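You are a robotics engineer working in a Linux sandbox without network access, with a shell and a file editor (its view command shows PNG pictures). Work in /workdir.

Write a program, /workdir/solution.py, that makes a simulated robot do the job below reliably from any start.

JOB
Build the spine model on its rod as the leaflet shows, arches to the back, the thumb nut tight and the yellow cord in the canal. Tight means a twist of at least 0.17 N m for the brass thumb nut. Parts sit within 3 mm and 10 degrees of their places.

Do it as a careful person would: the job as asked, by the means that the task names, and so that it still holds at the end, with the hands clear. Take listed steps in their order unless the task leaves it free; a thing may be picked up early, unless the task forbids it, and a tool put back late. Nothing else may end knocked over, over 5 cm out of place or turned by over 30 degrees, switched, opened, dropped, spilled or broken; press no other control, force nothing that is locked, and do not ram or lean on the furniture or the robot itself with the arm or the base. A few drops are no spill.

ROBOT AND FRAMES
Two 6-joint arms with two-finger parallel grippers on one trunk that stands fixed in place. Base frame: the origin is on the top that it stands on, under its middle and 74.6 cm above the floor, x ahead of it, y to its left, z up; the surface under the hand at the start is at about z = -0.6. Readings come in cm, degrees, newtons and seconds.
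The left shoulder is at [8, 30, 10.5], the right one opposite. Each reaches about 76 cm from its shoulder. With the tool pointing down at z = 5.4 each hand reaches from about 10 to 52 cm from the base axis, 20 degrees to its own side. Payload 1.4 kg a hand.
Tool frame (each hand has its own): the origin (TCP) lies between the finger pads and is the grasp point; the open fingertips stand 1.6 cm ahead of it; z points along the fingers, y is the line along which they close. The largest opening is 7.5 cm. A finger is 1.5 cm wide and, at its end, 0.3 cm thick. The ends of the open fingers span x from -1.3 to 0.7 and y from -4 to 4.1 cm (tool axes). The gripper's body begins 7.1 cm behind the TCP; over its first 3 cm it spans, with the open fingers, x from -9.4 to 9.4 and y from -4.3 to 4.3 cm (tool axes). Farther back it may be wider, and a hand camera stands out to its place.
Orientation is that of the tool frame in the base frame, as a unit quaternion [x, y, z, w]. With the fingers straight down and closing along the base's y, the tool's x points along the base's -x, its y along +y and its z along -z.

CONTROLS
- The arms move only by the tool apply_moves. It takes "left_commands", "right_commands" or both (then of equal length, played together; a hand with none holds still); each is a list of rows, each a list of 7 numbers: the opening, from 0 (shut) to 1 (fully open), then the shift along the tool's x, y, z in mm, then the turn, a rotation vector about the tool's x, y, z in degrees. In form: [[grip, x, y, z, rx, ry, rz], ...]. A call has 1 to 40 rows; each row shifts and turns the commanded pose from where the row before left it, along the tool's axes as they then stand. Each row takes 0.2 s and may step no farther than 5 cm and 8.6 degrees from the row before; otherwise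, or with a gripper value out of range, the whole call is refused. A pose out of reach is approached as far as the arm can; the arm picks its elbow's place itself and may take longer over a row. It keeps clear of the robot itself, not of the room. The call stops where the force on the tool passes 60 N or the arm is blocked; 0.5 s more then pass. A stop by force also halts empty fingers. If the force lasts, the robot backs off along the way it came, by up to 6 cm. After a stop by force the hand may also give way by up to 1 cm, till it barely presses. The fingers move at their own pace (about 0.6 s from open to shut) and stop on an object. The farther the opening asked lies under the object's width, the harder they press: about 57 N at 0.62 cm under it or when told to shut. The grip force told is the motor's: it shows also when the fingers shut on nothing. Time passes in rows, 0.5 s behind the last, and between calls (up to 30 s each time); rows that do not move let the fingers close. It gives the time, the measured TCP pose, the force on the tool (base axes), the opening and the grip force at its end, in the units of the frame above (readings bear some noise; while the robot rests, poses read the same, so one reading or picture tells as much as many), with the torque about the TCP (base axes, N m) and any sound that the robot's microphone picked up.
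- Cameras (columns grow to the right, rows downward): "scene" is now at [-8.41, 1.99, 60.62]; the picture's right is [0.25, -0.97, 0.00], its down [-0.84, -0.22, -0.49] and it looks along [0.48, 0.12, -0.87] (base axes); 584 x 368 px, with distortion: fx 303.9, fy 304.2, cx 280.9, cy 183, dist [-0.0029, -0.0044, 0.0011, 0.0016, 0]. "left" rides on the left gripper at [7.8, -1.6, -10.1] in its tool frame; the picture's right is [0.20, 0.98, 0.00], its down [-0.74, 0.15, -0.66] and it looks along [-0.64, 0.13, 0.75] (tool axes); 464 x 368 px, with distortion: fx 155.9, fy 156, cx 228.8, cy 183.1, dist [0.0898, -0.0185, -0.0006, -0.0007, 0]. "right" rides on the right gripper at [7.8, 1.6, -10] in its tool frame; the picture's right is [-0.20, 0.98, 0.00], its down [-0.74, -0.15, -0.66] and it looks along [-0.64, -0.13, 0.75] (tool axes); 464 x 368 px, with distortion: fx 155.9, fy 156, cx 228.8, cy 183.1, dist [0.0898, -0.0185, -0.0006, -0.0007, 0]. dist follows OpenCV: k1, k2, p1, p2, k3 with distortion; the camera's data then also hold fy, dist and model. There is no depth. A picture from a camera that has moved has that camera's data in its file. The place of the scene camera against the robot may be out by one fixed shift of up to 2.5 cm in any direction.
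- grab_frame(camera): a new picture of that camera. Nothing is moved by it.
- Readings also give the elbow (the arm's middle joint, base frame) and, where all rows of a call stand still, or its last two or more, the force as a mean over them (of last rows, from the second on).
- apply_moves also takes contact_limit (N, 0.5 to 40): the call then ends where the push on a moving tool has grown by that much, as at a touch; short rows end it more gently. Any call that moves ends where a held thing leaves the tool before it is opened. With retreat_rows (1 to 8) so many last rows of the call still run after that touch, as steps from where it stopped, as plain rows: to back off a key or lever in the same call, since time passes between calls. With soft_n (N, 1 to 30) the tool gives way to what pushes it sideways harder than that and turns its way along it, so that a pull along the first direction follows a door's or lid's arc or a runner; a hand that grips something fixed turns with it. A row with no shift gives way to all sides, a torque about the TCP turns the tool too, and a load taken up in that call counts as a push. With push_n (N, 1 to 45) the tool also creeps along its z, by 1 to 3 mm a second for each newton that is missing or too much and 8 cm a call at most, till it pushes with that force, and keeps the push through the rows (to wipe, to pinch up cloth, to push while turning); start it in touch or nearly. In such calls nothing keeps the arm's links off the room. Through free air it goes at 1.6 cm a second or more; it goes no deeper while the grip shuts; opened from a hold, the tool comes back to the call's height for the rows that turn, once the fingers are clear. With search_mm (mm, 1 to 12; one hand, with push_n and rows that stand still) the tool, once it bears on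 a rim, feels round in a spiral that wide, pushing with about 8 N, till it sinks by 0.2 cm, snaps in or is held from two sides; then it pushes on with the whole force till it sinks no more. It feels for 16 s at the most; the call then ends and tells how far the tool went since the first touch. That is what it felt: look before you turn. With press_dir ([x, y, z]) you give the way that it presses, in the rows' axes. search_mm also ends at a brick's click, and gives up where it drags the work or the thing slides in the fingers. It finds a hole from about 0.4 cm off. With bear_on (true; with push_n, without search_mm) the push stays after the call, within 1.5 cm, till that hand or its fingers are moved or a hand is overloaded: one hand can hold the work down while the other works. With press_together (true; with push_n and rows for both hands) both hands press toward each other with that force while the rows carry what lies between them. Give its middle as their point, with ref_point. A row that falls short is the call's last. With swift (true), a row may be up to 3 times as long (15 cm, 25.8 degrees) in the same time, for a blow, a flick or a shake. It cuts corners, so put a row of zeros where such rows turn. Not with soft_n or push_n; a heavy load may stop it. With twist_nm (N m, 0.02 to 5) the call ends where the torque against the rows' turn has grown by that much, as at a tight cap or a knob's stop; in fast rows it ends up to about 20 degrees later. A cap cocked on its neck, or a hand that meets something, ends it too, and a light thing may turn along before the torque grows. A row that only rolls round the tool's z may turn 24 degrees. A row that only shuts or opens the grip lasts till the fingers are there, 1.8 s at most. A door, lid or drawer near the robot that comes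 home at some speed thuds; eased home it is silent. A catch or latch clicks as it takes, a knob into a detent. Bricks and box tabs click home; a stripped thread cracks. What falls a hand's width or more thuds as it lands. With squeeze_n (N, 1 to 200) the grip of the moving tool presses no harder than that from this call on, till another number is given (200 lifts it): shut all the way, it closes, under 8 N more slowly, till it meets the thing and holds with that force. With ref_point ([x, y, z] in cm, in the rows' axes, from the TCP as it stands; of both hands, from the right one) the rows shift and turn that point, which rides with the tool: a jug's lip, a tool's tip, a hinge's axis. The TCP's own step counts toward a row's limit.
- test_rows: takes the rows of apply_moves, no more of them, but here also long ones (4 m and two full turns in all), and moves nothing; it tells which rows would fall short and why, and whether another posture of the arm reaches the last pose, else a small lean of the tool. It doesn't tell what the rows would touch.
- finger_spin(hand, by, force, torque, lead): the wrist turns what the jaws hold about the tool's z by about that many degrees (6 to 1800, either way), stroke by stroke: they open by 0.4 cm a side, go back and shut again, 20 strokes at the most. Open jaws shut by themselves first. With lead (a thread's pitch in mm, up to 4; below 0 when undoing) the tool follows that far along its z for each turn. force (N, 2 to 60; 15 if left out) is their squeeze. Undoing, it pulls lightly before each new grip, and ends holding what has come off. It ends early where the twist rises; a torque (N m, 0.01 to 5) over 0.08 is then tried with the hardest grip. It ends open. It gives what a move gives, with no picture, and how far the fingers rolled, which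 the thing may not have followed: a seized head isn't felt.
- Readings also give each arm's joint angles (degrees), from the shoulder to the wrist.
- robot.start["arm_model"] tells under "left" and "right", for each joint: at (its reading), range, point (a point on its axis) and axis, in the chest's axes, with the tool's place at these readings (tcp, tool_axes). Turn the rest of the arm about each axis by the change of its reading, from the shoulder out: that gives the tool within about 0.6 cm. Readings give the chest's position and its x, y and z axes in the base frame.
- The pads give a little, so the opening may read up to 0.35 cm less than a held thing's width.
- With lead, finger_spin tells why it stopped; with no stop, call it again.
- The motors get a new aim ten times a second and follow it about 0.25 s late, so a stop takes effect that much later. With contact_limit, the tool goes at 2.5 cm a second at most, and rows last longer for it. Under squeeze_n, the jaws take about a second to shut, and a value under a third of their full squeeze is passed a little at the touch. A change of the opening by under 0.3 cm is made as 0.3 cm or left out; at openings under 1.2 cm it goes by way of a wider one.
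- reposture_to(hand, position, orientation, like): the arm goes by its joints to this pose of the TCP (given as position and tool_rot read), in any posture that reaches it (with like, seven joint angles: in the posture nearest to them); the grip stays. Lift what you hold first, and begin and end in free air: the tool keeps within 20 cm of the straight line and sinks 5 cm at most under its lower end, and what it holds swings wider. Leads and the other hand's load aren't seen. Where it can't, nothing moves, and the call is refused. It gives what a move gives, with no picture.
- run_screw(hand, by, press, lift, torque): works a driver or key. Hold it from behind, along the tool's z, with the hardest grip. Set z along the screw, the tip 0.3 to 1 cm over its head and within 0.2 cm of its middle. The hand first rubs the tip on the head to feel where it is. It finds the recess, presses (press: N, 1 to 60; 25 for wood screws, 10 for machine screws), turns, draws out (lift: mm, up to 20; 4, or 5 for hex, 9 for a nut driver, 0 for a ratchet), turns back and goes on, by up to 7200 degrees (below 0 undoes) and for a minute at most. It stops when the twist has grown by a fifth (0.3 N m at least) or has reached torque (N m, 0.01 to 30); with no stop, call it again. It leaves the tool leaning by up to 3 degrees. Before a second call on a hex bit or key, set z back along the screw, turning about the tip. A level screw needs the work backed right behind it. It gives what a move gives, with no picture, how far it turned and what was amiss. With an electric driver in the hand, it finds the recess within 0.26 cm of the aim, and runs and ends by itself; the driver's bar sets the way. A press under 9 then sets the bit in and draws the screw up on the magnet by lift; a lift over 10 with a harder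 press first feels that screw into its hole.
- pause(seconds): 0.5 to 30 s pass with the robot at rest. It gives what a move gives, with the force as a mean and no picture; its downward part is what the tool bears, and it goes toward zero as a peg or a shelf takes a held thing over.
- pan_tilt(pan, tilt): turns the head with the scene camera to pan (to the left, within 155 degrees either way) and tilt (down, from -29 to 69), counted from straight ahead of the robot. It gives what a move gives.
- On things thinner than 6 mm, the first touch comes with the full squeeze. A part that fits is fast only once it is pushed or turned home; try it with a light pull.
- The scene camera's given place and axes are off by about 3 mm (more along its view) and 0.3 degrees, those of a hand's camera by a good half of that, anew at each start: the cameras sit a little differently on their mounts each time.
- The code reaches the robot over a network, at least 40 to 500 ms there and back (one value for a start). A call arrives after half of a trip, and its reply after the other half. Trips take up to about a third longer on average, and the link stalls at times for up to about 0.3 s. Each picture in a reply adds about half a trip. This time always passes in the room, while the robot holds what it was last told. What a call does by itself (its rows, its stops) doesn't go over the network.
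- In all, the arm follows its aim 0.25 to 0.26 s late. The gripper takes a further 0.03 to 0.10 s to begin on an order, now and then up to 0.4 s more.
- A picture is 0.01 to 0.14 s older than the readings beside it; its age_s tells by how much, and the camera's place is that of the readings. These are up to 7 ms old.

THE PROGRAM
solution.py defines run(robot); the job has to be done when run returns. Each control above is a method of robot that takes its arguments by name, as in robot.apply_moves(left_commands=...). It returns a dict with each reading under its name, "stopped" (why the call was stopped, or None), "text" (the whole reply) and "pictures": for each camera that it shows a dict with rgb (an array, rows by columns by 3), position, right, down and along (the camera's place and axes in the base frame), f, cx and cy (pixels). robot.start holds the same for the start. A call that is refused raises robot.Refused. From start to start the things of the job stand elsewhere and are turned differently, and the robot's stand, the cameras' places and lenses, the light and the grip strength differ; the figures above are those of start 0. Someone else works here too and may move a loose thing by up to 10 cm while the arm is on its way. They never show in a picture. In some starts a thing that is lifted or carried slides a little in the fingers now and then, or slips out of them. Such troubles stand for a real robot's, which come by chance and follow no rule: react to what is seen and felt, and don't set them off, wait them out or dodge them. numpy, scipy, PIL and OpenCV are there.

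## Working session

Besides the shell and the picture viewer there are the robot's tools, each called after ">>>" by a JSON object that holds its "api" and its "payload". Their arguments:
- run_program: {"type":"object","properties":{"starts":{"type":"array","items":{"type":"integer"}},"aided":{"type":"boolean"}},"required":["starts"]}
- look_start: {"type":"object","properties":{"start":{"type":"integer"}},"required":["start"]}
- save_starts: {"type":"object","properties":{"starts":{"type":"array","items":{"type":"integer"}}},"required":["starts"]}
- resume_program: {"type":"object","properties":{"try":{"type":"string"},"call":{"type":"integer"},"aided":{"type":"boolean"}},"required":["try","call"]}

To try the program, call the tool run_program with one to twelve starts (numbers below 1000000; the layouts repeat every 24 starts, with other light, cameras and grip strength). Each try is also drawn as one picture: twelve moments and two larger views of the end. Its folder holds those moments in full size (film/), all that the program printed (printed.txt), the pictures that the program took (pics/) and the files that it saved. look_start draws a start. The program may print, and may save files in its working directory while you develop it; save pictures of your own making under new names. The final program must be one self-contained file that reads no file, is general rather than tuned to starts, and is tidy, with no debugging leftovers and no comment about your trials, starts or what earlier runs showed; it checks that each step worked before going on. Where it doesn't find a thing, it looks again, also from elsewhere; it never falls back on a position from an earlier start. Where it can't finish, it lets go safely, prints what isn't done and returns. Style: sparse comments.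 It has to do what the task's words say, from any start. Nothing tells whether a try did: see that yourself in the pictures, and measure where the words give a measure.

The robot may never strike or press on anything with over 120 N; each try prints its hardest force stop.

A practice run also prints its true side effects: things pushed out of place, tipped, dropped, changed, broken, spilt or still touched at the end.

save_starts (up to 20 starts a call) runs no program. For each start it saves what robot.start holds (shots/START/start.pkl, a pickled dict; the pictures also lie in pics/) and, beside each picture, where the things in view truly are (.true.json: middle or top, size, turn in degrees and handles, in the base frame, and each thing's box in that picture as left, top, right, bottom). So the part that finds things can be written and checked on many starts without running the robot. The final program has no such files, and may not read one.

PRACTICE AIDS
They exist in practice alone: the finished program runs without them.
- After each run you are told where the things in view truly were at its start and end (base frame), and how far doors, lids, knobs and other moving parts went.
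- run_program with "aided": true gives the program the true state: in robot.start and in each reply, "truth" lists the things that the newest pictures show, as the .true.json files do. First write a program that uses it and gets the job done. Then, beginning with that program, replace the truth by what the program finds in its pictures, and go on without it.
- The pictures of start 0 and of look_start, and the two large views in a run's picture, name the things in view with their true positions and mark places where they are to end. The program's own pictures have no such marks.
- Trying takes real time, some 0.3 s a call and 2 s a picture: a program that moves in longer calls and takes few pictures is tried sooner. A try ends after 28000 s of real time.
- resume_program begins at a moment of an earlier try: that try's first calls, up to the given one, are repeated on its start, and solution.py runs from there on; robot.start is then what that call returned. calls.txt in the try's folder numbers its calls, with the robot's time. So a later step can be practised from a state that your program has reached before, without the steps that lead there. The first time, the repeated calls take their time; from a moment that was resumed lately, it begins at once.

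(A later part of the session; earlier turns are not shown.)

```bash
cd /workdir && cat src/e_shapes.py src/f_vision.py src/g_world.py
```

```text
TABLE, TOP, SIDE, HOLE, EXTRA, TIP, UNKNOWN = range(7)
BONE = np.array([205, 192, 168])
TIPS = {"red": (185, 50, 35), "orange": (195, 115, 30), "yellow": (195, 165, 40),
        "green": (40, 130, 70), "blue": (40, 100, 185), "purple": (125, 75, 165)}
# width, depth and height of the body, and the span of the side processes
VERTEBRAE = {"red": (5.0, 3.6, 2.55, 8.6), "orange": (4.85, 3.5, 2.52, 8.8), "yellow": (4.7, 3.35, 2.46, 9.3),
             "green": (4.5, 3.2, 2.4, 8.4), "blue": (4.3, 3.1, 2.35, 7.6), "purple": (4.1, 2.95, 2.2, 5.6)}
CANAL = 2.7
PLATE_TOP, SACRUM_TOP, BAR_TOP, ROD_TOP = 1.6, 5.6, 24.35, 27.3
CORD_SLOPE = 9.0


def oval(depth, width, z, power=2.0, x=0.0):
    ray = heading(np.arange(0, 360, 9.0))
    return ray / (abs(ray) ** power).sum(1, keepdims=True) ** (1 / power) * [depth / 2, width / 2, 0] + [x, 0, z]


def prism(depth, width, low, high, power=2.0, x=0.0, paints=(SIDE, TOP)):
    top = oval(depth, width, high, power, x)
    return [(np.vstack([top, oval(depth, width, low, power, x)]), paints[0]), (top, paints[1])]


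def blob(radius, *centres):
    ball = unit(np.array([v for v in itertools.product((-1.0, 0, 1), repeat=3) if any(v)]))
    return np.vstack([radius * ball + centre for centre in centres])


class Shape:
    """A thing as convex solids in painting order; x points to its back, the origin lies under its hole."""

    def __init__(self, solids, colours, blocks, width=0.0, height=0.0, period=360):
        self.solids, self.blocks = solids, np.array(blocks, float)
        self.colours = np.array([(80, 100, 85), *colours], float)
        self.width, self.height, self.period = width, height, period
        self.points = np.vstack([points for points, _ in solids])
        self.radius = norm(self.points[:, :2]).max()


def vertebra(width, depth, height, span, tip):
    z = height / 2
    half = [(0.42, 0.6, [(1.2, 1.25, 0.6), (3.2, 1.2, 0.5)]), (0.36, 0.9, [(3.3, 1.1, 0.4), (3.95, 0, 0.4)]),
            (0.45, 0.1, [(3.7, 1.95, 0.4)]), (0.38, 0.1, [(2.5, 1.5, 0.25), (2.95, span / 2 - 0.4, 0.25)])]
    arch = [(blob(r, *np.multiply(ridge, [1, y, 1]) + z * UP), drop) for r, drop, ridge in half for y in (-1, 1)]
    side, top = prism(depth, width, 0, height, 2.4)
    solids = [side, (oval(2, 2, 0.4, x=CANAL), SIDE), *[(np.vstack([p, p - drop * UP]), SIDE) for p, drop in arch],
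              (blob(0.42, (4.7, 0, z - 0.3), (4.7, 0, z + 0.2), (6.7, 0, z - 0.3), (6.7, 0, z)), TIP),
              *[(p, EXTRA) for p, _ in arch], top, (oval(0.72, 1.02, height, 20), HOLE)]
    blocks = [block((0, 0), height, half=(0.2, (width - depth) / 2 + 0.2), radius=depth / 2 - 0.2),
              block((3.2, 0), z + 0.9, half=(0.4, 1.7), radius=0.7),
              block((2.85, 0), z + 0.6, half=(0, span / 2 - 0.5), radius=0.5),
              block((5.6, 0), z + 0.6, half=(1.2, 0), radius=0.45)]
    return Shape(solids, [BONE, BONE * 0.45, BONE * 0.25, BONE * 0.92, tip], blocks, width, height)


def ring(depth, width, height, hole, colours):
    flat = depth < width
    solids = prism(depth, width, 0, height, 2.4 if flat else 2) + [(oval(*hole, height, 20 if flat else 2), HOLE)]
    blocks = [block((0, 0), height, half=(0, (width - depth) / 2), radius=depth / 2)]
    return Shape(solids, colours, blocks, width, height, 180 if flat else 0)


def cord():
    """It lies on its flange and its tip; x points to the tip and the origin lies under the flange."""
    def piece(*rings):
        points = np.vstack([oval(size, size, along) for along, size in rings])
        return points @ turn(1, 90 + CORD_SLOPE).T + 1.2 * UP, TOP

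    solids = [piece((0, 1.05), (5.5, 0.9), (7.0, 0.25)), piece((-0.15, 2.4), (0.15, 2.4)), piece((-2.15, 1.2), (0, 1.2))]
    blocks = [block((3.4, 0), 1.5, half=(3.2, 0), radius=0.5), block((0, 0), 2.4, half=(0, 0.9), radius=0.3),
              block((-0.8, 0), 2.2, half=(0.7, 0), radius=0.7)]
    return Shape(solids, [(180, 160, 90)], blocks, 1.3, 1.2)


def stand():
    wings = [(blob(1.7, (0.6, y * 2.2, 3.6), (0.8, y * 4.0, 3.7)), EXTRA) for y in (-1, 1)]
    solids = (prism(15, 17, 0, PLATE_TOP, 60, 1.25) + wings + [(blob(1.6, (3.0, 0, 3.6)), EXTRA)]
              + [(np.vstack([oval(3.1, 3.8, PLATE_TOP), oval(3.8, 5.2, SACRUM_TOP, 2.4)]), HOLE),
                 (oval(3.8, 5.2, SACRUM_TOP, 2.4), TIP)])
    blocks = [block((1.25, 0), PLATE_TOP, half=(7.5, 8.5)), block((1.5, 0), SACRUM_TOP, half=(1.5, 3.6), radius=2.1),
              block((0, 0), ROD_TOP, radius=0.5)]
    return Shape(solids, [(215, 215, 215), (120, 120, 120), BONE * 0.7, BONE * 0.85, BONE], blocks, 17, PLATE_TOP)


def holder():
    solids = prism(8, 8, 0, 0.5, 60) + prism(6, 6, 0.5, 7.8, 60) + [(oval(1.3, 1.3, 7.8), HOLE)]
    return Shape(solids, [(205, 175, 140), (130, 100, 60), (50, 35, 20)], [block((0, 0), 7.8, half=(4, 4))], 8, 4, 90)


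def leaflet():
    def board(half, low, high):
        return np.array([(0.573 * z - 9.7, y, z) for z in (low, high) for y in (-half, half)])

    steps = [block((1.25 * k, 0), 4.42 * (k + 1), half=(9.7 - 1.25 * k, 21)) for k in range(6)]
    return Shape([(board(21, 0, 8), TOP), (board(19.5, 1.5, 12), UNKNOWN), (board(26, 7, 12), UNKNOWN)], [(190, 188, 182)], steps, 42, 0)


SHAPES = {name: vertebra(*size, TIPS[name]) for name, size in VERTEBRAE.items()}
SHAPES.update(
    vertebra=vertebra(4.55, 3.3, 2.45, 8.0, (130, 110, 85)), cord=cord(), stand=stand(), holder=holder(),
    disc=ring(3.1, 4.35, 0.78, (0.75, 1.12), [(170, 195, 220), (85, 110, 135), (40, 55, 65)]),
    collar=ring(2.2, 2.2, 0.9, (0.65, 0.65), [(65, 65, 65), (15, 15, 15), (5, 5, 5)]),
    nut=ring(2.4, 2.4, 1.4, (0.6, 0.6), [(190, 150, 80), (55, 45, 15), (50, 30, 5)]), leaflet=leaflet())
# other colours that the top takes under a lamp's sheen
SHEENS = {"collar": [(100, 100, 100)]}


class Thing:
    """A shape at a place on the table, with how well it matched the picture."""

    def __init__(self, kind, p, yaw=0.0, score=0.0, colours=None):
        self.kind, self.p, self.yaw, self.score, self.colours = kind, np.array(p, float), yaw, score, colours

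    @property
    def shape(self):
        return SHAPES[self.kind]

    def blocks(self):
        blocks = self.shape.blocks.copy()
        blocks[:, :2] = blocks[:, :2] @ turn(2, self.yaw)[:2, :2].T + self.p[:2]
        return list(blocks + [0, 0, self.yaw, 0, 0, 0, self.p[2]])


# brightness, red against green, yellow against blue
OPPONENT = np.array([[0.33, 0.34, 0.33], [1.0, -1.0, 0.0], [0.35, 0.35, -0.7]], np.float32).T


def fill(image, corners, value):
    hull = cv2.convexHull(np.rint(np.clip(corners, -3000, 3000) * 16).astype(np.int32))
    cv2.fillConvexPoly(image, hull, value, shift=4)


def open_pixels(view, blocks=(), balls=()):
    """Where the picture is hidden neither by the gripper nor by the given blocks and balls."""
    mask = np.ones(view.rgb.shape[:2], np.uint8)
    solids = [blob(ball[3], ball[:3]) for ball in balls]
    for x, y, yaw, a, b, radius, top in blocks:
        rim = oval(2, 2, 0) * (radius + 0.2 + 0.06 * b) + np.sign(oval(1, 1, 0)) * [a, b, 0]
        rim = rim @ turn(2, yaw).T + [x, y, 0]
        solids.append(np.vstack([rim + z * UP for z in np.linspace(0, top, 6)]))
    for points in solids:
        ahead = unit(points - view.p) @ view.rot[:, 2] > 0.3
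        if ahead.sum() > 2:
            fill(mask, view.project(points[ahead]), 0)
    return mask & gripper_free(view)


def overhead(view, mask, centre, half, cell):
    """The picture redrawn on the level plane through centre, with where it is valid."""
    steps = np.arange(-half, half + 1) * cell
    points = centre + vec(steps, steps[:, None], 0)
    pixels = view.project(points).astype(np.float32)
    blur = max(0.4 * cell * view.matrix[0, 0] / norm(centre - view.p), 0.3)
    image = cv2.remap(cv2.GaussianBlur(view.rgb, (0, 0), blur), pixels, None, cv2.INTER_LINEAR)
    valid = cv2.remap(mask, pixels, None, cv2.INTER_NEAREST) * ((points - view.p) @ view.rot[:, 2] > 1)
    return image.astype(np.float32), valid.astype(np.float32), points


def paint(shape, yaw, eye, half, cell, pixel):
    """How much of each cell of the plane of its top each paint of the shape covers, seen from eye."""
    size, count = 2 * half + 1, len(shape.colours)
    labels = np.zeros((3 * size, 3 * size), np.uint8)
    for points, label in shape.solids:
        rays = points @ turn(2, yaw).T - eye
        flat = eye[:2] + rays[:, :2] * (shape.height - eye[2]) / np.minimum(rays[:, 2:], -1)
        fill(labels, 3 * (flat / cell + half) + 1, label)
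    cover = np.array([cv2.resize((labels == k).astype(np.float32), (size, size), interpolation=cv2.INTER_AREA)
                      for k in range(count)])
    near = cv2.distanceTransform((cover[1:].sum(0) < 0.5).astype(np.uint8), cv2.DIST_L2, 3)
    cover = ndimage.gaussian_filter(cover, (0, *[max(0.6 * pixel / cell, 0.4)] * 2))
    return cover * (near <= rim_width(shape, cell) / cell)


def rim_width(shape, cell):
    return max(0.5 + 0.06 * shape.width, 3 * cell)


def summit(values):
    """Where a parabola through three values peaks, counted from the middle one."""
    if len(values) < 3:
        return 0.0
    return (values[2] - values[0]) / max(4 * values[1] - 2 * values[0] - 2 * values[2], 1e-9)


def match(view, mask, guess, radius, yaws, cell):
    """The best fit of a thing within radius of the guess, by correlation with its painted likeness."""
    shape, eye = guess.shape, view.p - guess.p
    pixel = norm(eye) / view.matrix[0, 0]
    rise = shape.points[:, 2] - shape.height
    spread = norm(shape.points[:, :2]) * (eye[2] - shape.height) + abs(rise) * norm(eye[:2])
    half = int((min((spread / np.maximum(eye[2] - shape.points[:, 2], 1)).max(), 4 * shape.radius)
                + rim_width(shape, cell)) / cell) + 1
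    reach = int(radius / cell) + 1
    image, valid, _ = overhead(view, mask, guess.p + shape.height * UP, half + reach, cell)
    if valid.sum() < 20:
        return Thing(guess.kind, guess.p, guess.yaw)
    colours = shape.colours if guess.colours is None else guess.colours
    covers = np.array([paint(shape, yaw, eye, half, cell, pixel) for yaw in yaws])
    support = covers.sum(1, keepdims=True)
    model = np.einsum("nkyx,kc->ncyx", covers, ((colours - colours[TABLE]) @ OPPONENT).astype(np.float32))
    seen = np.moveaxis((image - colours[TABLE]) @ OPPONENT, -1, 0)[None].astype(np.float32) * valid
    size = [fft.next_fast_len(len(valid), True)] * 2
    seen, seen2, there, model, model2, inside = (fft.rfft2(a, size) for a in (
        seen, (seen ** 2).sum(1, keepdims=True), valid[None, None], model, (model ** 2).sum(1, keepdims=True), support))

    def total(product):
        return fft.irfft2(product, size)[..., :2 * reach + 1, :2 * reach + 1]

    count = np.maximum(total(there * inside.conj())[:, 0], 1)
    seen_sum, model_sum = total(seen * inside.conj()), total(there * model.conj())
    shared = total((seen * model.conj()).sum(1)) - (seen_sum * model_sum).sum(1) / count
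    seen_power = total(seen2 * inside.conj())[:, 0] - (seen_sum ** 2).sum(1) / count + 40 * count
    model_power = total(there * model2.conj())[:, 0] - (model_sum ** 2).sum(1) / count + 20 * count
    shown = count / (support.sum((2, 3))[..., None] + 1)
    score = shared / np.sqrt(abs(seen_power * model_power)) * np.clip(shown * 2.5 - 0.25, 0, shown ** 0.25)
    k, row, col = np.unravel_index(score.argmax(), score.shape)
    shift = vec(col + summit(score[k, row, col - 1:col + 2]) - reach, row + summit(score[k, row - 1:row + 2, col]) - reach, 0)
    yaw = np.interp(k + summit(score[k - 1:k + 2].max((1, 2), initial=-1)), range(len(yaws)), yaws)
    window = np.s_[row:row + 2 * half + 1, col:col + 2 * half + 1]
    cover = (covers[k] * valid[window]).reshape(len(colours), -1)
    colours = np.linalg.solve(cover @ cover.T + 0.1 * np.eye(len(colours)),
                              cover @ image[window].reshape(-1, 3) + 0.1 * colours)
    return Thing(guess.kind, guess.p + shift * cell, yaw, score[k, row, col], colours)


def contrast(thing):
    """1 where its upper faces stand out from the table as they should, less where they are faint."""
    seen, known = ((c[TOP:TIP:EXTRA - TOP] - c[TABLE]) @ OPPONENT for c in (thing.colours, thing.shape.colours))
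    return np.clip(((seen * known).sum(1) + 100) / ((known * known).sum(1) + 200) * 2, 0, 1).min()


def locate(view, mask, guess, radius, swing=180):
    """Find a thing near the guess and up to swing degrees from its yaw, first roughly, then finely."""
    shape = guess.shape
    pixel = norm(view.p - guess.p) / view.matrix[0, 0]
    swing, step = min(swing, shape.period / 2), 15 if guess.kind == "disc" else 8
    rough = max(0.2, shape.radius / 25)
    yaws = guess.yaw + step * np.arange(-(swing // step), swing // step + 1)
    palettes = [np.vstack([shape.colours[:TOP], top, shape.colours[SIDE:]])
                for top in (shape.colours[TOP], *SHEENS.get(guess.kind, ()))]
    first = found = max((match(view, mask, Thing(guess.kind, guess.p, colours=colours), radius, yaws, rough)
                         for colours in palettes), key=lambda thing: thing.score)
    if first.score > 0.3:
        for cell, step in ((max(rough / 2, 0.7 * pixel), step / 2.5), (max(rough / 3, 0.6 * pixel), step / 4)):
            found = match(view, mask, found, 1.5 * rough, found.yaw + step * np.arange(-1, 2)[::1 if shape.period else 3], cell)
        found.score = (first.score + found.score) / 2 * contrast(found)
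    return found


def rod_place(views, guess, yaw, low, high, radius=None):
    """The place near the guess where both edges of the bar, or of a round piece, show most sharply in all views."""
    steps, heights = np.arange(-0.9, 0.91, 0.02), np.linspace(low, high, 60)
    shifts = vec(steps, steps[:, None], 0)
    across = np.arange(-2.2, 2.21, 0.02)
    votes = 0
    for view in views:
        side = heading(bearing(guess - view.p) + 90)
        pixels = view.project(guess + across[:, None] * side + heights[:, None, None] * UP).astype(np.float32)
        strip = cv2.remap(view.rgb.astype(np.float32), pixels, None, cv2.INTER_CUBIC)
        rows = cv2.remap(gripper_free(view), pixels, None, cv2.INTER_NEAREST)[:, 40:-40].all(1)
        edges = np.sqrt(norm(ndimage.gaussian_filter1d(strip, 2, axis=1, order=1)))[rows].sum(0) / (rows.sum() + 10)
        half = radius or abs(side @ turn(2, yaw)) @ [0.275, 0.425, 0]
        votes = votes + np.sqrt(np.interp(shifts @ side - half, across, edges) * np.interp(shifts @ side + half, across, edges))
    return guess + shifts.reshape(-1, 3)[cv2.GaussianBlur(votes, (0, 0), 1.5).argmax()]


def finger_middle(views):
    """Where the middle between the open fingers lies along the tool's y, as the hand's camera sees it."""
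    p, rot = views[0].owner.pose(views[0].q, views[0].play)
    image = np.mean([v.rgb for v in views], (0, 3), np.float32)
    edge, shifts = np.linspace([(-0.6, 0, 1.3)], [(-2.0, 0, -0.2)], 20), np.arange(-0.6, 0.61, 0.02)
    found = []
    for side in (-1, 1):
        pixels = views[0].project(p + (edge + vec(0, side * Arm.SPAN / 2 + shifts, 0)) @ rot.T)
        strip = cv2.remap(image, pixels.astype(np.float32), None, cv2.INTER_CUBIC).mean(0)
        found.append(shifts[np.argmin(side * ndimage.gaussian_filter1d(strip, 2, order=1))])
    return np.clip(np.mean(found), -0.25, 0.25)


STOCK = {"stand": 1, "leaflet": 1, "holder": 1, "vertebra": 6, "cord": 1, "disc": 6, "nut": 1, "collar": 1}
FIXTURES = ("stand", "leaflet", "holder")
TABLE_SIZE = np.array([80, 120])


def family(kind):
    return "vertebra" if kind in TIPS else kind


def table_pose(view):
    """The middle and the yaw of the rectangle that covers most of the green top."""
    image, valid, points = overhead(view, gripper_free(view), vec(35, 0, 0), 100, 1.0)
    green, points = np.log(image[valid > 0] + 10) @ [-0.6, 1, -0.4], points[valid > 0]
    level = 0.4 * np.median(green[norm(points - [25, 0, 0]) < 20]) + 0.6 * np.percentile(green, 30)
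    fits = []
    for yaw in np.arange(-45, 45, 1.5):
        cells = np.histogram2d(*(points[green > level] @ turn(2, yaw)).T[:2], np.arange(-120.5, 121))[0]
        covered = cv2.GaussianBlur(cv2.blur(cells, (TABLE_SIZE[::-1] + 1).tolist()), (0, 0), 2)
        fits.append((covered.max(), yaw, np.unravel_index(covered.argmax(), covered.shape)))
    _, yaw, (x, y) = max(fits)
    return turn(2, yaw) @ vec(x - 120, y - 120, 0), yaw


def shows(view, mask, thing):
    eye = view.p - thing.p
    if unit(eye)[2] < 0.45 or norm(eye) / view.matrix[0, 0] > 0.3 + 0.01 * thing.shape.radius:
        return False
    pixels = view.project(thing.shape.points @ turn(2, thing.yaw).T + thing.p)[None].astype(np.float32)
    return cv2.remap(mask, pixels, None, cv2.INTER_NEAREST).mean() > (0.7 if thing.kind in FIXTURES else 0.92)


def hue(colour):
    tint = np.log(np.maximum(colour, 0) + 25)
    return unit(tint - tint.mean(-1, keepdims=True) + 1e-6)


class World:
    """What is known to lie on the table."""

    def __init__(self, view):
        self.middle, self.yaw = table_pose(view)
        self.things, self.refuted = [], []

    def all(self, kind):
        return [t for t in self.things if kind in (t.kind, family(t.kind))]

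    def parts(self):
        return [t for t in self.things if t.kind not in FIXTURES and t.p[2] < SACRUM_TOP / 2]

    def missing(self):
        return [kind for kind, count in STOCK.items() if len(self.all(kind)) < count]

    def inset(self, points):
        """How far inside the table's edge the points lie."""
        return (TABLE_SIZE / 2 - abs((points - self.middle) @ turn(2, self.yaw))[..., :2]).min(-1)

    def blocks(self, *skip):
        return [b for t in self.things if t not in skip for b in t.blocks()]

    def obstacles(self, *skip):
        left = heading(self.yaw + 90)
        return self.blocks(*skip) + [block(self.middle - 112 * left, 99, self.yaw, (99, 50)),
                                     block(self.middle + 120 * left, 15, self.yaw, (99, 50))]

    def mask(self, view, *skip):
        return open_pixels(view, self.blocks(*skip) + view.robot[0], view.robot[1])

    def seeds(self, view, mask, kind):
        """The places on the table that stand out most in the thing's own colour."""
        shape, cell = SHAPES[kind], 0.5
        image, valid, points = overhead(view, mask, self.middle + shape.height * UP, 150, cell)
        rays = view.p - points
        valid = (valid > 0) & (self.inset(points) > 1) & (unit(rays)[..., 2] > 0.35) & (norm(rays) < 0.45 * view.matrix[0, 0])
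        if not valid.any():
            return []
        table = np.median(image[valid], 0)
        image[~valid] = table
        ground = table if kind in FIXTURES else cv2.medianBlur(image.astype(np.uint8), 31)
        likeness = ((image - ground) @ OPPONENT) @ unit((shape.colours[TOP] - shape.colours[TABLE]) @ OPPONENT)
        likeness = cv2.GaussianBlur(likeness, (0, 0), min(0.25 * shape.width, 4) / cell + 0.5) * valid
        peaks = (likeness == ndimage.maximum_filter(likeness, int(shape.radius / cell) + 5)) & (likeness > 4)
        return points[peaks][np.argsort(-likeness[peaks])[:4 if kind in FIXTURES else 2 * STOCK[kind] + 6]] * [1, 1, 0]

    def search(self, views, least=0.62):
        """Look for the missing things in these pictures, the large ones first."""
        for kind in self.missing():
            found = []
            radius = {"stand": 8, "leaflet": 20, "cord": 4}.get(kind, 0.6 * SHAPES[kind].width)
            swing = 32 if kind in ("stand", "leaflet") else 180
            for view in views:
                mask = self.mask(view)
                found += [locate(view, mask, Thing(kind, p, self.yaw), radius, swing) for p in self.seeds(view, mask, kind)]
            for thing in sorted(found, key=lambda t: -t.score):
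                doubt = 0.1 * sum(family(t.kind) == kind and norm(t.p - thing.p) < 4 for t in self.refuted)
                apart = block_distance(thing.p, self.blocks() + views[0].robot[0]) > (3 if kind in FIXTURES else -0.4)
                alone = all(norm(t.p - thing.p) > 2.8 for t in self.all(kind))
                if kind in self.missing() and thing.score > least + doubt and apart and alone:
                    self.things.append(thing)
        self.name_vertebrae()

    def review(self, views, radius):
        """Place each thing by all the pictures that should show it; drop it where most of them don't."""
        masks = [self.mask(view, *self.parts()) for view in views]
        sightings = []
        for thing in list(self.things):
            own = [self.mask(view, *self.things) for view in views] if thing.kind in FIXTURES else masks
            seen = [(v, locate(v, mask, thing, radius, 16)) for v, mask in zip(views, own) if shows(v, mask, thing)]
            good = [(v, t) for v, t in seen if t.score > 0.55]
            if len(good) < 0.4 * len(seen) and thing.kind not in FIXTURES:
                self.drop(thing)
            elif good:
                weights = [(t.score - 0.5) * (v.matrix[0, 0] * v.p[2] / norm(v.p - t.p) ** 2) ** 2 for v, t in good]
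                for name in ("p", "yaw", "score", "colours"):
                    setattr(thing, name, np.average([getattr(t, name) for _, t in good], 0, weights))
                sightings.append(good)
        self.name_vertebrae()
        return sightings

    def drop(self, thing):
        self.things.remove(thing)
        self.refuted.append(thing)

    def name_vertebrae(self):
        bones = self.all("vertebra")
        if bones:
            tips = np.array([t.colours[TIP] * BONE / np.maximum(t.colours[EXTRA] + t.colours[TOP], 20) * 1.85 for t in bones])
            for i, k in zip(*linear_sum_assignment(-hue(tips) @ hue(np.array(list(TIPS.values()))).T)):
                bones[i].kind = list(TIPS)[k]
```

```bash
cd /workdir && cat src/h_rig.py src/i_plan.py dbg.py
```

```text
PARK = np.array([0.0, -35, 90, 20, 90, 0])


class Rig:
    """Both arms and the cameras: moves through free air and keeps the world up to date."""

    def __init__(self, robot):
        self.robot, self.head = robot, Head()
        self.arms = [Arm(robot, side) for side in ("left", "right")]
        self.calibration = Calibration([arm.chain for arm in self.arms] + [self.head])
        self.world = self.held = None
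        self.failed = []
        self.rng = np.random.default_rng(1)

    def balls(self, arm, q):
        body = Body(arm.chain, Arm.SPAN)
        return np.c_[body.centres(q), body.radii]

    def other(self, arm):
        return self.arms[arm is self.arms[0]]

    def gaps(self, arm, q, blocks, opening=Arm.SPAN):
        """Clearance at each posture, with the other arm parked."""
        gaps, possible = np.full(q.shape[:-1], -9.0), arm.chain.room(q) > 2
        if possible.any():
            gaps[possible] = Body(arm.chain, opening).clearance(q[possible], blocks, self.balls(self.other(arm), PARK))
        return gaps

    def mistrust(self, arm, q):
        return sum(8.0 * (abs(q - bad).max(-1) < 14) for owner, bad in self.failed if owner is arm)

    def travel(self, arm, goal, alone=True):
        other = self.other(arm)
        if alone:
            self.park(other)
        load = self.held.balls() if self.held and self.held.grip.arm is arm else None
        body, others = Body(arm.chain, max(arm.opening, arm.grip * Arm.SPAN), load), self.balls(other, other.q)
        blocks = [b for b in self.world.obstacles() if b[-1] > 2.7]
        ends = np.array([arm.goal, goal])

        def gap(q):
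            return np.minimum(body.clearance(q, blocks, others), body.height(q) - 2.0)

        def free(q):
            return gap(q) > np.minimum(margin, (at_ends + margin / 30 * abs(q[:, None] - ends).max(-1)).min(-1))

        at_ends = gap(ends) - 0.3
        for margin in (2.5, 1.0):
            corners = route(arm.chain, *ends, free)
            if corners:
                return arm.swing(corners)
        raise Trouble("no free way for the arm")

    def park(self, arm):
        if abs(arm.q - PARK).max() > 3:
            self.travel(arm, PARK, alone=False)

    def fold(self, arm):
        """Draw the hand in over its own base and raise it, before anything is known of the table."""
        arm.sync()
        yaw = bearing(arm.pose()[0] - arm.chain.base)
        near = arm.chain.base * [1, 1, 0] + 20 * heading(yaw)
        arm.swing([arm.chain.joints(near + z * UP, attitude(yaw, tilt)) for z, tilt in ((16, 0), (32, 55))] + [PARK])

    def masked(self, view, arms):
        balls = np.vstack([self.balls(arm, arm.q) for arm in arms])
        view.robot = frame_blocks(arms[0].chain, 12.0), balls * [1, 1, 1, 1.25]
        return view

    def scene(self, pan=None):
        if pan is not None:
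            self.robot.pan_tilt(pan=pan, tilt=58)
        return self.masked(View(self.robot.grab_frame(camera="scene")["pictures"]["scene"], self.head), self.arms)

    def shot(self, arm, q):
        if not self.held:
            arm.grip = 1.0
        self.travel(arm, q)
        return self.masked(arm.view(), [self.other(arm)])

    def tour(self, arm, postures):
        views, left = [], list(postures)
        while left:
            try:
                views.append(self.shot(arm, left.pop(int(abs(left - arm.q).max(1).argmin()))))
            except Trouble as trouble:
                print(f"A view is left out: {trouble}")
        return views

    def lookouts(self, arm, low, high):
        """Random free postures: bearing toward the other arm, reach, height, turn, tilt and lean."""
        way, reach, z, yaw, tilt, lean = self.rng.uniform(low, high, (500, 6)).T
        way = -arm.chain.mirror * way
        p = arm.chain.base * [1, 1, 0] + heading(way) * reach[:, None] + np.outer(z, UP)
        q = arm.chain.joints(p, attitude(way + yaw, tilt) @ turn(0, lean))
        return q[(self.gaps(arm, q, self.world.obstacles()) > 5) & (Body(arm.chain, Arm.SPAN).height(q) > 9)]

    def survey(self):
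        for arm in self.arms:
            self.fold(arm)
        views = [self.scene(pan) for pan in (40, -40, 0)]
        self.world = World(views[-1])
        self.world.search(views)
        if not self.world.all("stand"):
            raise Trouble("the stand is not in sight")
        return views

    def dance(self, arm, count):
        """Pictures from postures that differ as much as they can."""
        q = self.lookouts(arm, (-20, 20, 11, -75, -10, -20), (65, 45, 26, 75, 50, 20))
        chosen = [q[0]]
        while len(chosen) < count:
            chosen.append(q[norm((q[:, None] - chosen) * [1, 1, 1, 1, 1, 0.5]).min(1).argmax()])
        return self.tour(arm, chosen)

    def calibrate(self, views, radii):
        for view in views:
            self.calibration.add(view)
        error = self.calibration.solve()
        for radius in radii:
            self.calibration.mark(self.world.review(self.calibration.views, radius))
            error = self.calibration.solve()
        for arm in self.arms:
            own = [v for v in self.calibration.views if v.owner is arm.chain and v.opening > Arm.SPAN - 0.2]
            arm.middle[1] = finger_middle(own) if own else 0
        return error

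    def hidden(self, eyes, points):
        """Whether something tall stands between the eyes and the points."""
        blocks = [b for b in self.world.blocks() + frame_blocks(self.arms[0].chain) if b[-1] > 2.7]
        return np.min([block_distance(points + t * (eyes - points), blocks) for t in np.linspace(0, 1, 12)], 0) < 1

    def eye(self, arm):
        return np.array([7.8, -1.6 * arm.chain.mirror, -10.05])

    def look(self, arm, thing, near):
        """A close picture of the thing, as steep as may be, from a posture like near."""
        grid = np.meshgrid(np.arange(0, 360, 15), (-15, 0, 15, 30, 45, 60), (14, 28), (17, 20, 25, 32))
        yaw, tilt, slant, distance = (a.ravel() for a in grid)
        rot = attitude(yaw, tilt)
        rays = apply(rot, turn(1, -slant) @ UP)
        eyes = thing.p + UP - rays * distance[:, None]
        q = arm.chain.joints(eyes - rot @ self.eye(arm), rot)
        good = ((self.gaps(arm, q, self.world.obstacles()) > 1.8) & (Body(arm.chain, Arm.SPAN).height(q) > 3.6)
                & (rays[:, 2] < -0.4))
        cost = (distance / rays[:, 2] ** 2 + 0.2 * abs(q - near).max(1) + 40 * self.hidden(eyes, thing.p + UP)
                + 3 * self.mistrust(arm, q))
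        if not good.any():
            raise Trouble(f"no view of the {thing.kind}")
        arm.sync()
        return self.shot(arm, q[good][cost[good].argmin()])

    def explore(self, kinds):
        """Look with the hands at the least seen parts of the table till these kinds are complete."""
        cells = vec(np.arange(-40, 41, 4), np.arange(-60, 61, 4)[:, None], 1).reshape(-1, 3)
        cells = cells @ turn(2, self.world.yaw).T + self.world.middle
        for arm in self.arms:
            self.park(arm)
        views, unseen = [self.scene()], np.ones(len(cells))
        for _ in range(10):
            view = views[-1]
            self.world.search([view], 0.7)
            if not set(kinds) & set(self.world.missing()):
                return
            mask = cv2.erode(self.world.mask(view, *self.world.parts()), np.ones((13, 13)), borderValue=0)
            shown = cv2.remap(mask, view.project(cells)[None].astype(np.float32), None, cv2.INTER_NEAREST)[0]
            unseen *= 1 - 0.92 * shown * (unit(view.p - cells)[:, 2] > 0.45)
            options = []
            for arm in self.arms:
                q = self.lookouts(arm, (-110, 15, 14, -90, -20, 0), (110, 52, 30, 90, 40, 0))[:80]
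                p, rot = arm.chain.pose(q)
                eyes = (p + rot @ self.eye(arm))[:, None]
                rays = unit(cells - eyes)
                seen = (rays @ rot @ [-0.42, 0, 0.91] > 0.88) & (rays[..., 2] < -0.55) & ~self.hidden(eyes, cells)
                options += zip(seen @ unseen, itertools.repeat(arm), q)
            views.append(self.shot(*max(options, key=lambda option: option[0])[1:]))
        self.world.search(views, 0.5)


RISE = 4.5
KNOB = (-1.55, 0, 1.4)
YAWS = np.arange(0.0, 360, 15)


class Grip:
    """A way to hold a kind of part: across its body, or by a thin handle at a point of its own frame."""

    def __init__(self, arm, kind, twist, tilt, lean=0, handle=None, floor=0.0):
        self.arm, self.kind, self.twist, self.tilt = arm, kind, twist, tilt
        self.rot = attitude(twist, tilt) @ turn(0, lean)
        self.cost = abs(tilt) / 40 + abs(lean) / 10 + abs(wrap(twist, 90)) / 15 + 2 * bool(handle)
        forward = np.clip(tilt / 45, -1, 1)
        if handle or kind == "cord":
            self.least = self.width = 1.15 if kind == "cord" else 0.85
            self.place, lift = (handle or KNOB) - self.rot @ vec(0.3 * max(forward, 0), 0, 0.8), 0.25
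        else:
            body = SHAPES[kind].solids[0][0]
            self.least, self.width = np.ptp(body[:, 0]), np.ptp(body @ heading(twist + 90))
            self.place = -self.rot @ vec(0.7 * forward, 0, 1.5)
            lift = np.interp(tilt, (30, 55), (0.6, 1.25)) if kind in TIPS and not lean else 0.3 if kind == "nut" else 0.17
        self.opening = self.width + 1.3
        tips = self.place[2] + 1.6 * self.rot[2, 2] - abs(self.rot[2]) @ [0.7, self.opening / 2 + 0.3, 0]
        self.place += max(floor + lift - tips, 0) * UP - self.rot @ arm.middle

    def pose(self, p, yaw):
        return p + turn(2, yaw) @ self.place, turn(2, yaw) @ self.rot

    def joints(self, p, yaw):
        return self.arm.chain.joints(*self.pose(p, yaw))


def plain_ways(kind):
    twists = {360: (0, 180), 180: (0, 90), 0: (0,)}[SHAPES[kind].period]
    return list(itertools.product(twists, (-20, 0, 25, 50)))


def odd_ways(kind):
    tilts = (-35, -20, 0, 12, 25, 38, 51)
    if kind == "cord":
        return list(itertools.product((-25, 0, 25, 155, 180, 205), tilts, (-45, -30, -15, 0, 15, 30, 45)))
    if kind not in TIPS:
        return list(itertools.product(range(0, SHAPES[kind].period or 1, 15), tilts))
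    twists, span = (-25, 0, 25, 155, 180, 205), VERTEBRAE[kind][3]
    ways = [*itertools.product(twists, tilts, (-14, 0, 14)), *itertools.product(twists, tilts, (-25, 0, 25), [(5.9, 0, 1.1)])]
    for side in (-1, 1):
        process = (2.9, side * max(span / 2 - 0.5, 2.9), 1.4)
        ways += itertools.product(side * np.array([-75, -100, -120]), tilts[2:], [0], [process])
    return ways


class Held:
    """A part in the fingers, with its origin and its axes in the tool frame."""

    def __init__(self, thing, grip):
        p, rot = grip.arm.pose()
        self.thing, self.grip = thing, grip
        self.offset = rot.T @ (thing.p - p) * [1, 0, 1] + grip.arm.middle
        self.axes = rot.T @ turn(2, thing.yaw)

    def balls(self):
        points = self.thing.shape.points
        rim = points[np.unique((points @ blob(1, 0).T).argmax(0))]
        return np.c_[rim @ self.axes.T + self.offset, np.full(len(rim), 0.3)]

    def firm(self):
        return 0.85 * self.grip.least - 0.4 < self.grip.arm.opening < self.grip.width + 0.7


class Handler(Rig):
    """Picks parts up and passes them over the table until the building arm can take them the right way."""

    builder = None

    def effort(self, thing, grip, p, yaw):
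        """How awkward the grip is on the thing if it lies at p, turned by yaw; infinite where it won't do."""
        arm = grip.arm
        q = grip.joints(p, yaw)
        room = arm.chain.room(q)
        gaps = self.gaps(arm, q, self.world.obstacles(thing, *self.beneath(thing)), grip.opening)
        effort = (4 * np.maximum(1.2 - gaps, 0) + 0.3 * np.maximum(10 - room, 0) + ((q[..., 4] - 90) / 40) ** 2
                  + (q[..., 5] / 90) ** 2 + (norm(p - arm.chain.base) / 50) ** 4 + self.mistrust(arm, q))
        return np.where((gaps > 0.05) & (room > 2.5), effort, np.inf)

    def beneath(self, thing):
        """The parts that the cord rests on or against."""
        if thing.kind != "cord" or thing not in self.world.things:
            return []
        line = thing.p + np.outer(np.arange(-2, 7, 0.5), heading(thing.yaw))
        return [t for t in self.world.parts() if t is not thing and block_distance(line, t.blocks()).min() < 0.5]

    def final_grips(self, kind):
        ways = {"vertebra": [(0, 55)], "cord": [(180, -20), (180, -8)]}.get(family(kind), [(0, 50)])
        return [Grip(self.builder, kind, *way) for way in ways]

    def free_spots(self, thing):
        """Places on the table, and for each of YAWS how crowded the thing would lie there."""
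        blocks = self.world.blocks(thing) + frame_blocks(self.builder.chain)
        spots = vec(np.arange(10, 60, 3.5), np.arange(-49, 50, 3.5)[:, None], 0).reshape(-1, 3)
        spots = spots[(self.world.inset(spots) > 10) & (block_distance(spots, blocks) > 3.5)][:, None]
        points = thing.shape.points
        outline = points[(points @ heading(YAWS[::2]).T).argmax(0)] * [1, 1, 0]
        gaps = block_distance(spots[:, None] + outline @ turn(2, -YAWS), blocks).min(-1)
        return spots, np.where(gaps > 1.5, np.maximum(4.5 - gaps, 0) + norm(spots - thing.p) / 40, np.inf)

    def plan(self, thing, direct=True):
        """The next grip on the thing, the turn of it that looks alike, and where to set it down if it must be."""
        copies = 360 // (thing.shape.period or 15)
        alike = np.arange(copies) * 360 / copies
        finals = self.final_grips(thing.kind)
        efforts = np.array([self.effort(thing, grip, thing.p, thing.yaw + alike) for grip in finals])
        if direct and efforts.min() < 7 and not self.beneath(thing):
            k, i = np.unravel_index(efforts.argmin(), efforts.shape)
            return finals[k], alike[i], None
        spots, crowding = self.free_spots(thing)
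        rest = np.min([self.effort(thing, grip, spots, YAWS) for grip in finals], 0)
        rest = np.where(rest < 6, 2 * rest, np.inf)
        keep = np.union1d(np.r_[(rest + crowding).argmin(0), (rest + crowding).min(1).argsort()[:36:3]],
                          np.arange(0, len(spots), len(spots) // 12 + 1))
        spots, crowding, rest = spots[keep], crowding[keep], rest[keep]
        plain = [Grip(arm, thing.kind, *way) for arm in self.arms for way in plain_ways(thing.kind)]
        reach = np.array([self.effort(thing, grip, spots, YAWS) + grip.cost for grip in plain])
        for _ in range(2):
            rest = np.minimum(rest, 14 + (reach + (reach + crowding + rest).min((1, 2), keepdims=True)).min(0))
            rest = np.tile(rest.reshape(len(spots), copies, -1).min(1), copies)
        best, floor = (np.inf, None), 0.75 * bool(self.beneath(thing))
        for ways in (plain_ways, odd_ways):
            grips = [Grip(arm, thing.kind, *way, floor=floor) for arm in self.arms for way in ways(thing.kind)]
            efforts = np.array([2 * self.effort(thing, grip, thing.p, thing.yaw + alike) + grip.cost for grip in grips])
            for k in efforts.min(1).argsort()[:12]:
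                total = efforts[k].min() + self.effort(thing, grips[k], spots, YAWS) + crowding + rest
                if total.min() < best[0]:
                    spot, yaw = np.unravel_index(total.argmin(), total.shape)
                    best = total.min(), (grips[k], alike[efforts[k].argmin()], (spots[spot, 0], YAWS[yaw]))
            if best[1] and efforts.min() < 11:
                break
        return best[1]

    def inspect(self, thing, grip, alike):
        """Take a close look at a part; tell whether the grip still suits it."""
        view = self.look(grip.arm, thing, grip.joints(thing.p, thing.yaw + alike))
        mask = self.world.mask(view, *self.world.parts())
        found = locate(view, mask, thing, 2.5, 25)
        if found.score < 0.7:
            found = locate(view, mask, thing, 4)
        if found.score < 0.55:
            self.world.drop(thing)
            self.world.search([view], 0.7)
            self.failed.append((grip.arm, grip.arm.q))
            return False
        same = norm(found.p - thing.p) < 1.2 and abs(found.yaw - thing.yaw) < 20
        thing.p, thing.yaw, thing.score, thing.colours = found.p, found.yaw, found.score, found.colours
        self.world.name_vertebrae()
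        return same and thing.kind == grip.kind and np.isfinite(self.effort(thing, grip, thing.p, np.array([thing.yaw + alike]))[0])

    def descend(self, arm, q):
        self.travel(arm, arm.chain.raised(q, [RISE])[0])
        arm.lower(q)

    def pick(self, thing, grip):
        arm = grip.arm
        arm.grip = min(grip.opening / Arm.SPAN, 1)
        self.descend(arm, grip.joints(thing.p, thing.yaw))
        arm.jaws(0, squeeze_n=25 if thing.kind == "cord" else 45)
        held = Held(thing, grip)
        if not held.firm():
            raise Trouble(f"the fingers missed the {thing.kind}")
        self.held = held
        self.world.things.remove(thing)
        arm.rise(RISE + 0.3)

    def put(self, p, yaw):
        held, arm = self.held, self.held.grip.arm
        rot = held.grip.pose(p, yaw)[1]
        self.descend(arm, arm.chain.joints(p - rot @ held.offset + 0.05 * UP, rot))
        self.release(arm.carried(held.offset) * [1, 1, 0], yaw)
        arm.rise(RISE)

    def release(self, p, yaw, play=1.3):
        held, arm = self.held, self.held.grip.arm
        if arm.opening < held.grip.width / 2:
            raise Trouble(f"the {held.thing.kind} slipped out")
        held.thing.p, held.thing.yaw = p, yaw
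        self.world.things.append(held.thing)
        self.held = None
        arm.jaws(arm.opening + play)

    def put_aside(self):
        thing, grip = self.held.thing, self.held.grip
        spots, crowding = self.free_spots(thing)
        efforts = self.effort(thing, grip, spots, YAWS) + crowding
        spot, yaw = np.unravel_index(efforts.argmin(), efforts.shape)
        self.put(*((spots[spot, 0], YAWS[yaw]) if np.isfinite(efforts.min()) else (thing.p, thing.yaw)))

    def next_move(self, kind):
        """The part to handle next on the way to holding one of this kind, and the plan for it."""
        parts, stand = self.world.parts(), self.world.all("stand")[0]
        wanted = sorted((t for t in parts if t.kind == kind), key=lambda t: norm(t.p - stand.p - 10 * heading(stand.yaw)))
        choices = [(t, False) for t in parts if self.beneath(t)] + [(t, True) for t in wanted]
        for thing in wanted:
            choices += [(t, False) for t in sorted(parts, key=lambda t: norm(t.p - thing.p))[1:] if norm(t.p - thing.p) < 16]
        for thing, direct in choices:
            plan = self.plan(thing, direct)
            if plan:
                return thing, *plan
        self.failed.clear()
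        for thing in wanted:
            self.world.drop(thing)
        raise Trouble(f"no way to take the {kind}" if wanted else f"the {kind} is not in sight")

    def fetch(self, kind):
        for _ in range(10):
            unsure = kind in TIPS and "vertebra" in self.world.missing()
            if unsure or not any(t.kind == kind for t in self.world.parts()):
                self.explore([family(kind)])
            thing, grip, alike, spot = self.next_move(kind)
            if self.inspect(thing, grip, alike):
                thing.yaw += alike
                self.pick(thing, grip)
                if spot is None:
                    return
                self.put(*spot)
        raise Trouble(f"the {kind} does not come to hand")


import pickle,time,traceback
np.set_printoptions(suppress=True,precision=2,linewidth=220)
PICS=[];TRUTH=[];MOV=[];NOW=[0];JOB=[]
def say(*a):print(f'{NOW[0]:.0f}',*[round(float(x),2) if isinstance(x,(float,np.floating)) else x for x in a],flush=True)
class Spy:
    def __init__(s,r):s.r=r;s.start=r.start;s.Refused=r.Refused;s.n=0;TRUTH.append((0,r.start.get('truth') or []))
    def __getattr__(s,k):
        def call(**kw):
            s.n+=1;d=getattr(s.r,k)(**kw);NOW[0]=d.get('clock',NOW[0])
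            if d.get('truth') and k=='grab_frame':TRUTH.append((NOW[0],d['truth']))
            if k!='grab_frame':
                MOV.append((s.n,k,kw,{a:b for a,b in d.items() if a not in('pictures','text','truth')}))
                extra=[l for l in d['text'].split('\n') if l and not l.startswith(('clock','left_','right_','chest','head','left joints','right joints'))]
                if extra and k=='apply_moves' or d['stopped']:say('  !!',s.n,d['stopped'],extra)
            return d
        return call
_view=View.__init__
def _v(s,picture,owner,q=None,play=0.0,opening=0.0):
    _view(s,picture,owner,q,play,opening);j=JOB[0];s.index=len(PICS)
    PICS.append(dict(pic=dict(picture,rgb=cv2.imencode('.png',picture['rgb'])[1]),side='scene' if q is None else 'left' if owner.mirror>0 else 'right',q=q,play=play,opening=opening,t=NOW[0],qs=[a.q for a in j.arms],cal=owner.cal.copy()))
View.__init__=_v
def true(kind,p):
    c=[t for t in TRUTH[-1][1] if kind in t['name'].split() and 'holder' not in t['name']]
    if c:t=min(c,key=lambda t:norm(t['centre']-p));return np.array(t['centre']),t['yaw'],t.get('tilt')
def save(j):pickle.dump(dict(cals=[o.cal for o in j.calibration.owners],things=[vars(t) for t in j.world.things],middle=j.world.middle,yaw=j.world.yaw,top=j.top,mids=[a.middle for a in j.arms],builder=j.builder and j.builder.side,n=j.robot.n),open(f'S{j.robot.n}.pkl','wb'))
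def hook(cls,name,after=None,before=None):
    f=getattr(cls,name)
    def g(s,*a,**k):
        if before:before(s,*a)
        r=f(s,*a,**k)
        if after:after(s,r,*a)
        return r
    setattr(cls,name,g)
def things(s):return ' '.join(f'{t.kind[:3]}({t.p[0]:.0f},{t.p[1]:.0f}){t.score:.2f}' for t in s.world.things)+f' missing {s.world.missing()}'
hook(Rig,'__init__',lambda s,r,*a:JOB.append(s))
hook(Rig,'survey',lambda s,r:say('survey',things(s)))
hook(Rig,'calibrate',lambda s,r,*a:say('cal',r*156,len(s.calibration.pairs),len(s.calibration.marks),*[a.middle[1] for a in s.arms]))
hook(Rig,'explore',lambda s,r,k:say('explored',things(s)),lambda s,k:say('explore',s.world.missing()))
hook(Builder,'prepare',lambda s,r:say('prepared',s.builder.side,s.stand.p,s.stand.yaw,things(s)))
hook(Handler,'inspect',lambda s,r,t,g,a:say(' look',len(PICS)-1,t.kind,r,t.p[:2],(t.p-s._p)[:2],t.yaw,t.score,true(t.kind,t.p)),lambda s,t,*a:setattr(s,'_p',t.p))
hook(Handler,'pick',lambda s,r,t,g:say(' pick',t.kind,g.arm.side,g.twist,g.tilt,'open',g.arm.opening,'off',s.held.offset-g.pose(t.p,t.yaw)[1].T@(t.p-g.pose(t.p,t.yaw)[0])))
hook(Handler,'put',lambda s,r,p,y:say(' put',p[:2],y))
hook(Arm,'hover',lambda s,r,p,rot,off,tol:say('  hover',s.robot.n-s._n,'at',(s.carried(off)-JOB[0].stand.p),'err',p-s.carried(off),'bias',s.bias),lambda s,*a:setattr(s,'_n',s.robot.n))
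hook(Builder,'thread',lambda s,r:say('  in',s.builder.carried(s.held.offset)-s.stand.p))
hook(Builder,'slide',lambda s,r,z:say('  seat',s.builder.carried(s.held.offset)-s.stand.p,s.top,s.builder.reply[s.builder.side+'_ft_force']))
for _n in('mount','tighten','lay_cord'):hook(Builder,_n,None,lambda s,*a,n=_n:(say('==',n,*a,'call',s.robot.n),save(s)))
_run=run
def main(robot):_run(robot)
def run(robot):
    try:main(Spy(robot))
    except Exception:print(traceback.format_exc())
    say('end',time.process_time())
    pickle.dump(dict(pics=PICS,truth=TRUTH,mov=MOV,start={k:v for k,v in robot.start.items() if k!='pictures'}),open('D.pkl','wb'));print(' '*3000)

_loc=locate
def locate(v,m,g,*a):
    r=_loc(v,m,g,*a)
    if a==(11,32):say('  stand',(r.p-g.p)[:2],r.yaw-g.yaw,r.score)
    return r
hook(Builder,'find_rod',lambda s,r:say('rod',s.stand.p,s.stand.p-s._p),lambda s:setattr(s,'_p',s.stand.p.copy()))
hook(Builder,'snug',lambda s,r,*a:say('snug',r))
def after(s,r,*a):
    s.builder.view()
    if not a:say('final',*[(t['name'][:9],t['centre'],t['yaw'],t.get('tilt')) for t in TRUTH[-1][1] if any(n in t['name'] for n in('cord model','nut','purple'))])
hook(Builder,'mount',after);hook(Builder,'lay_cord',after)
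```

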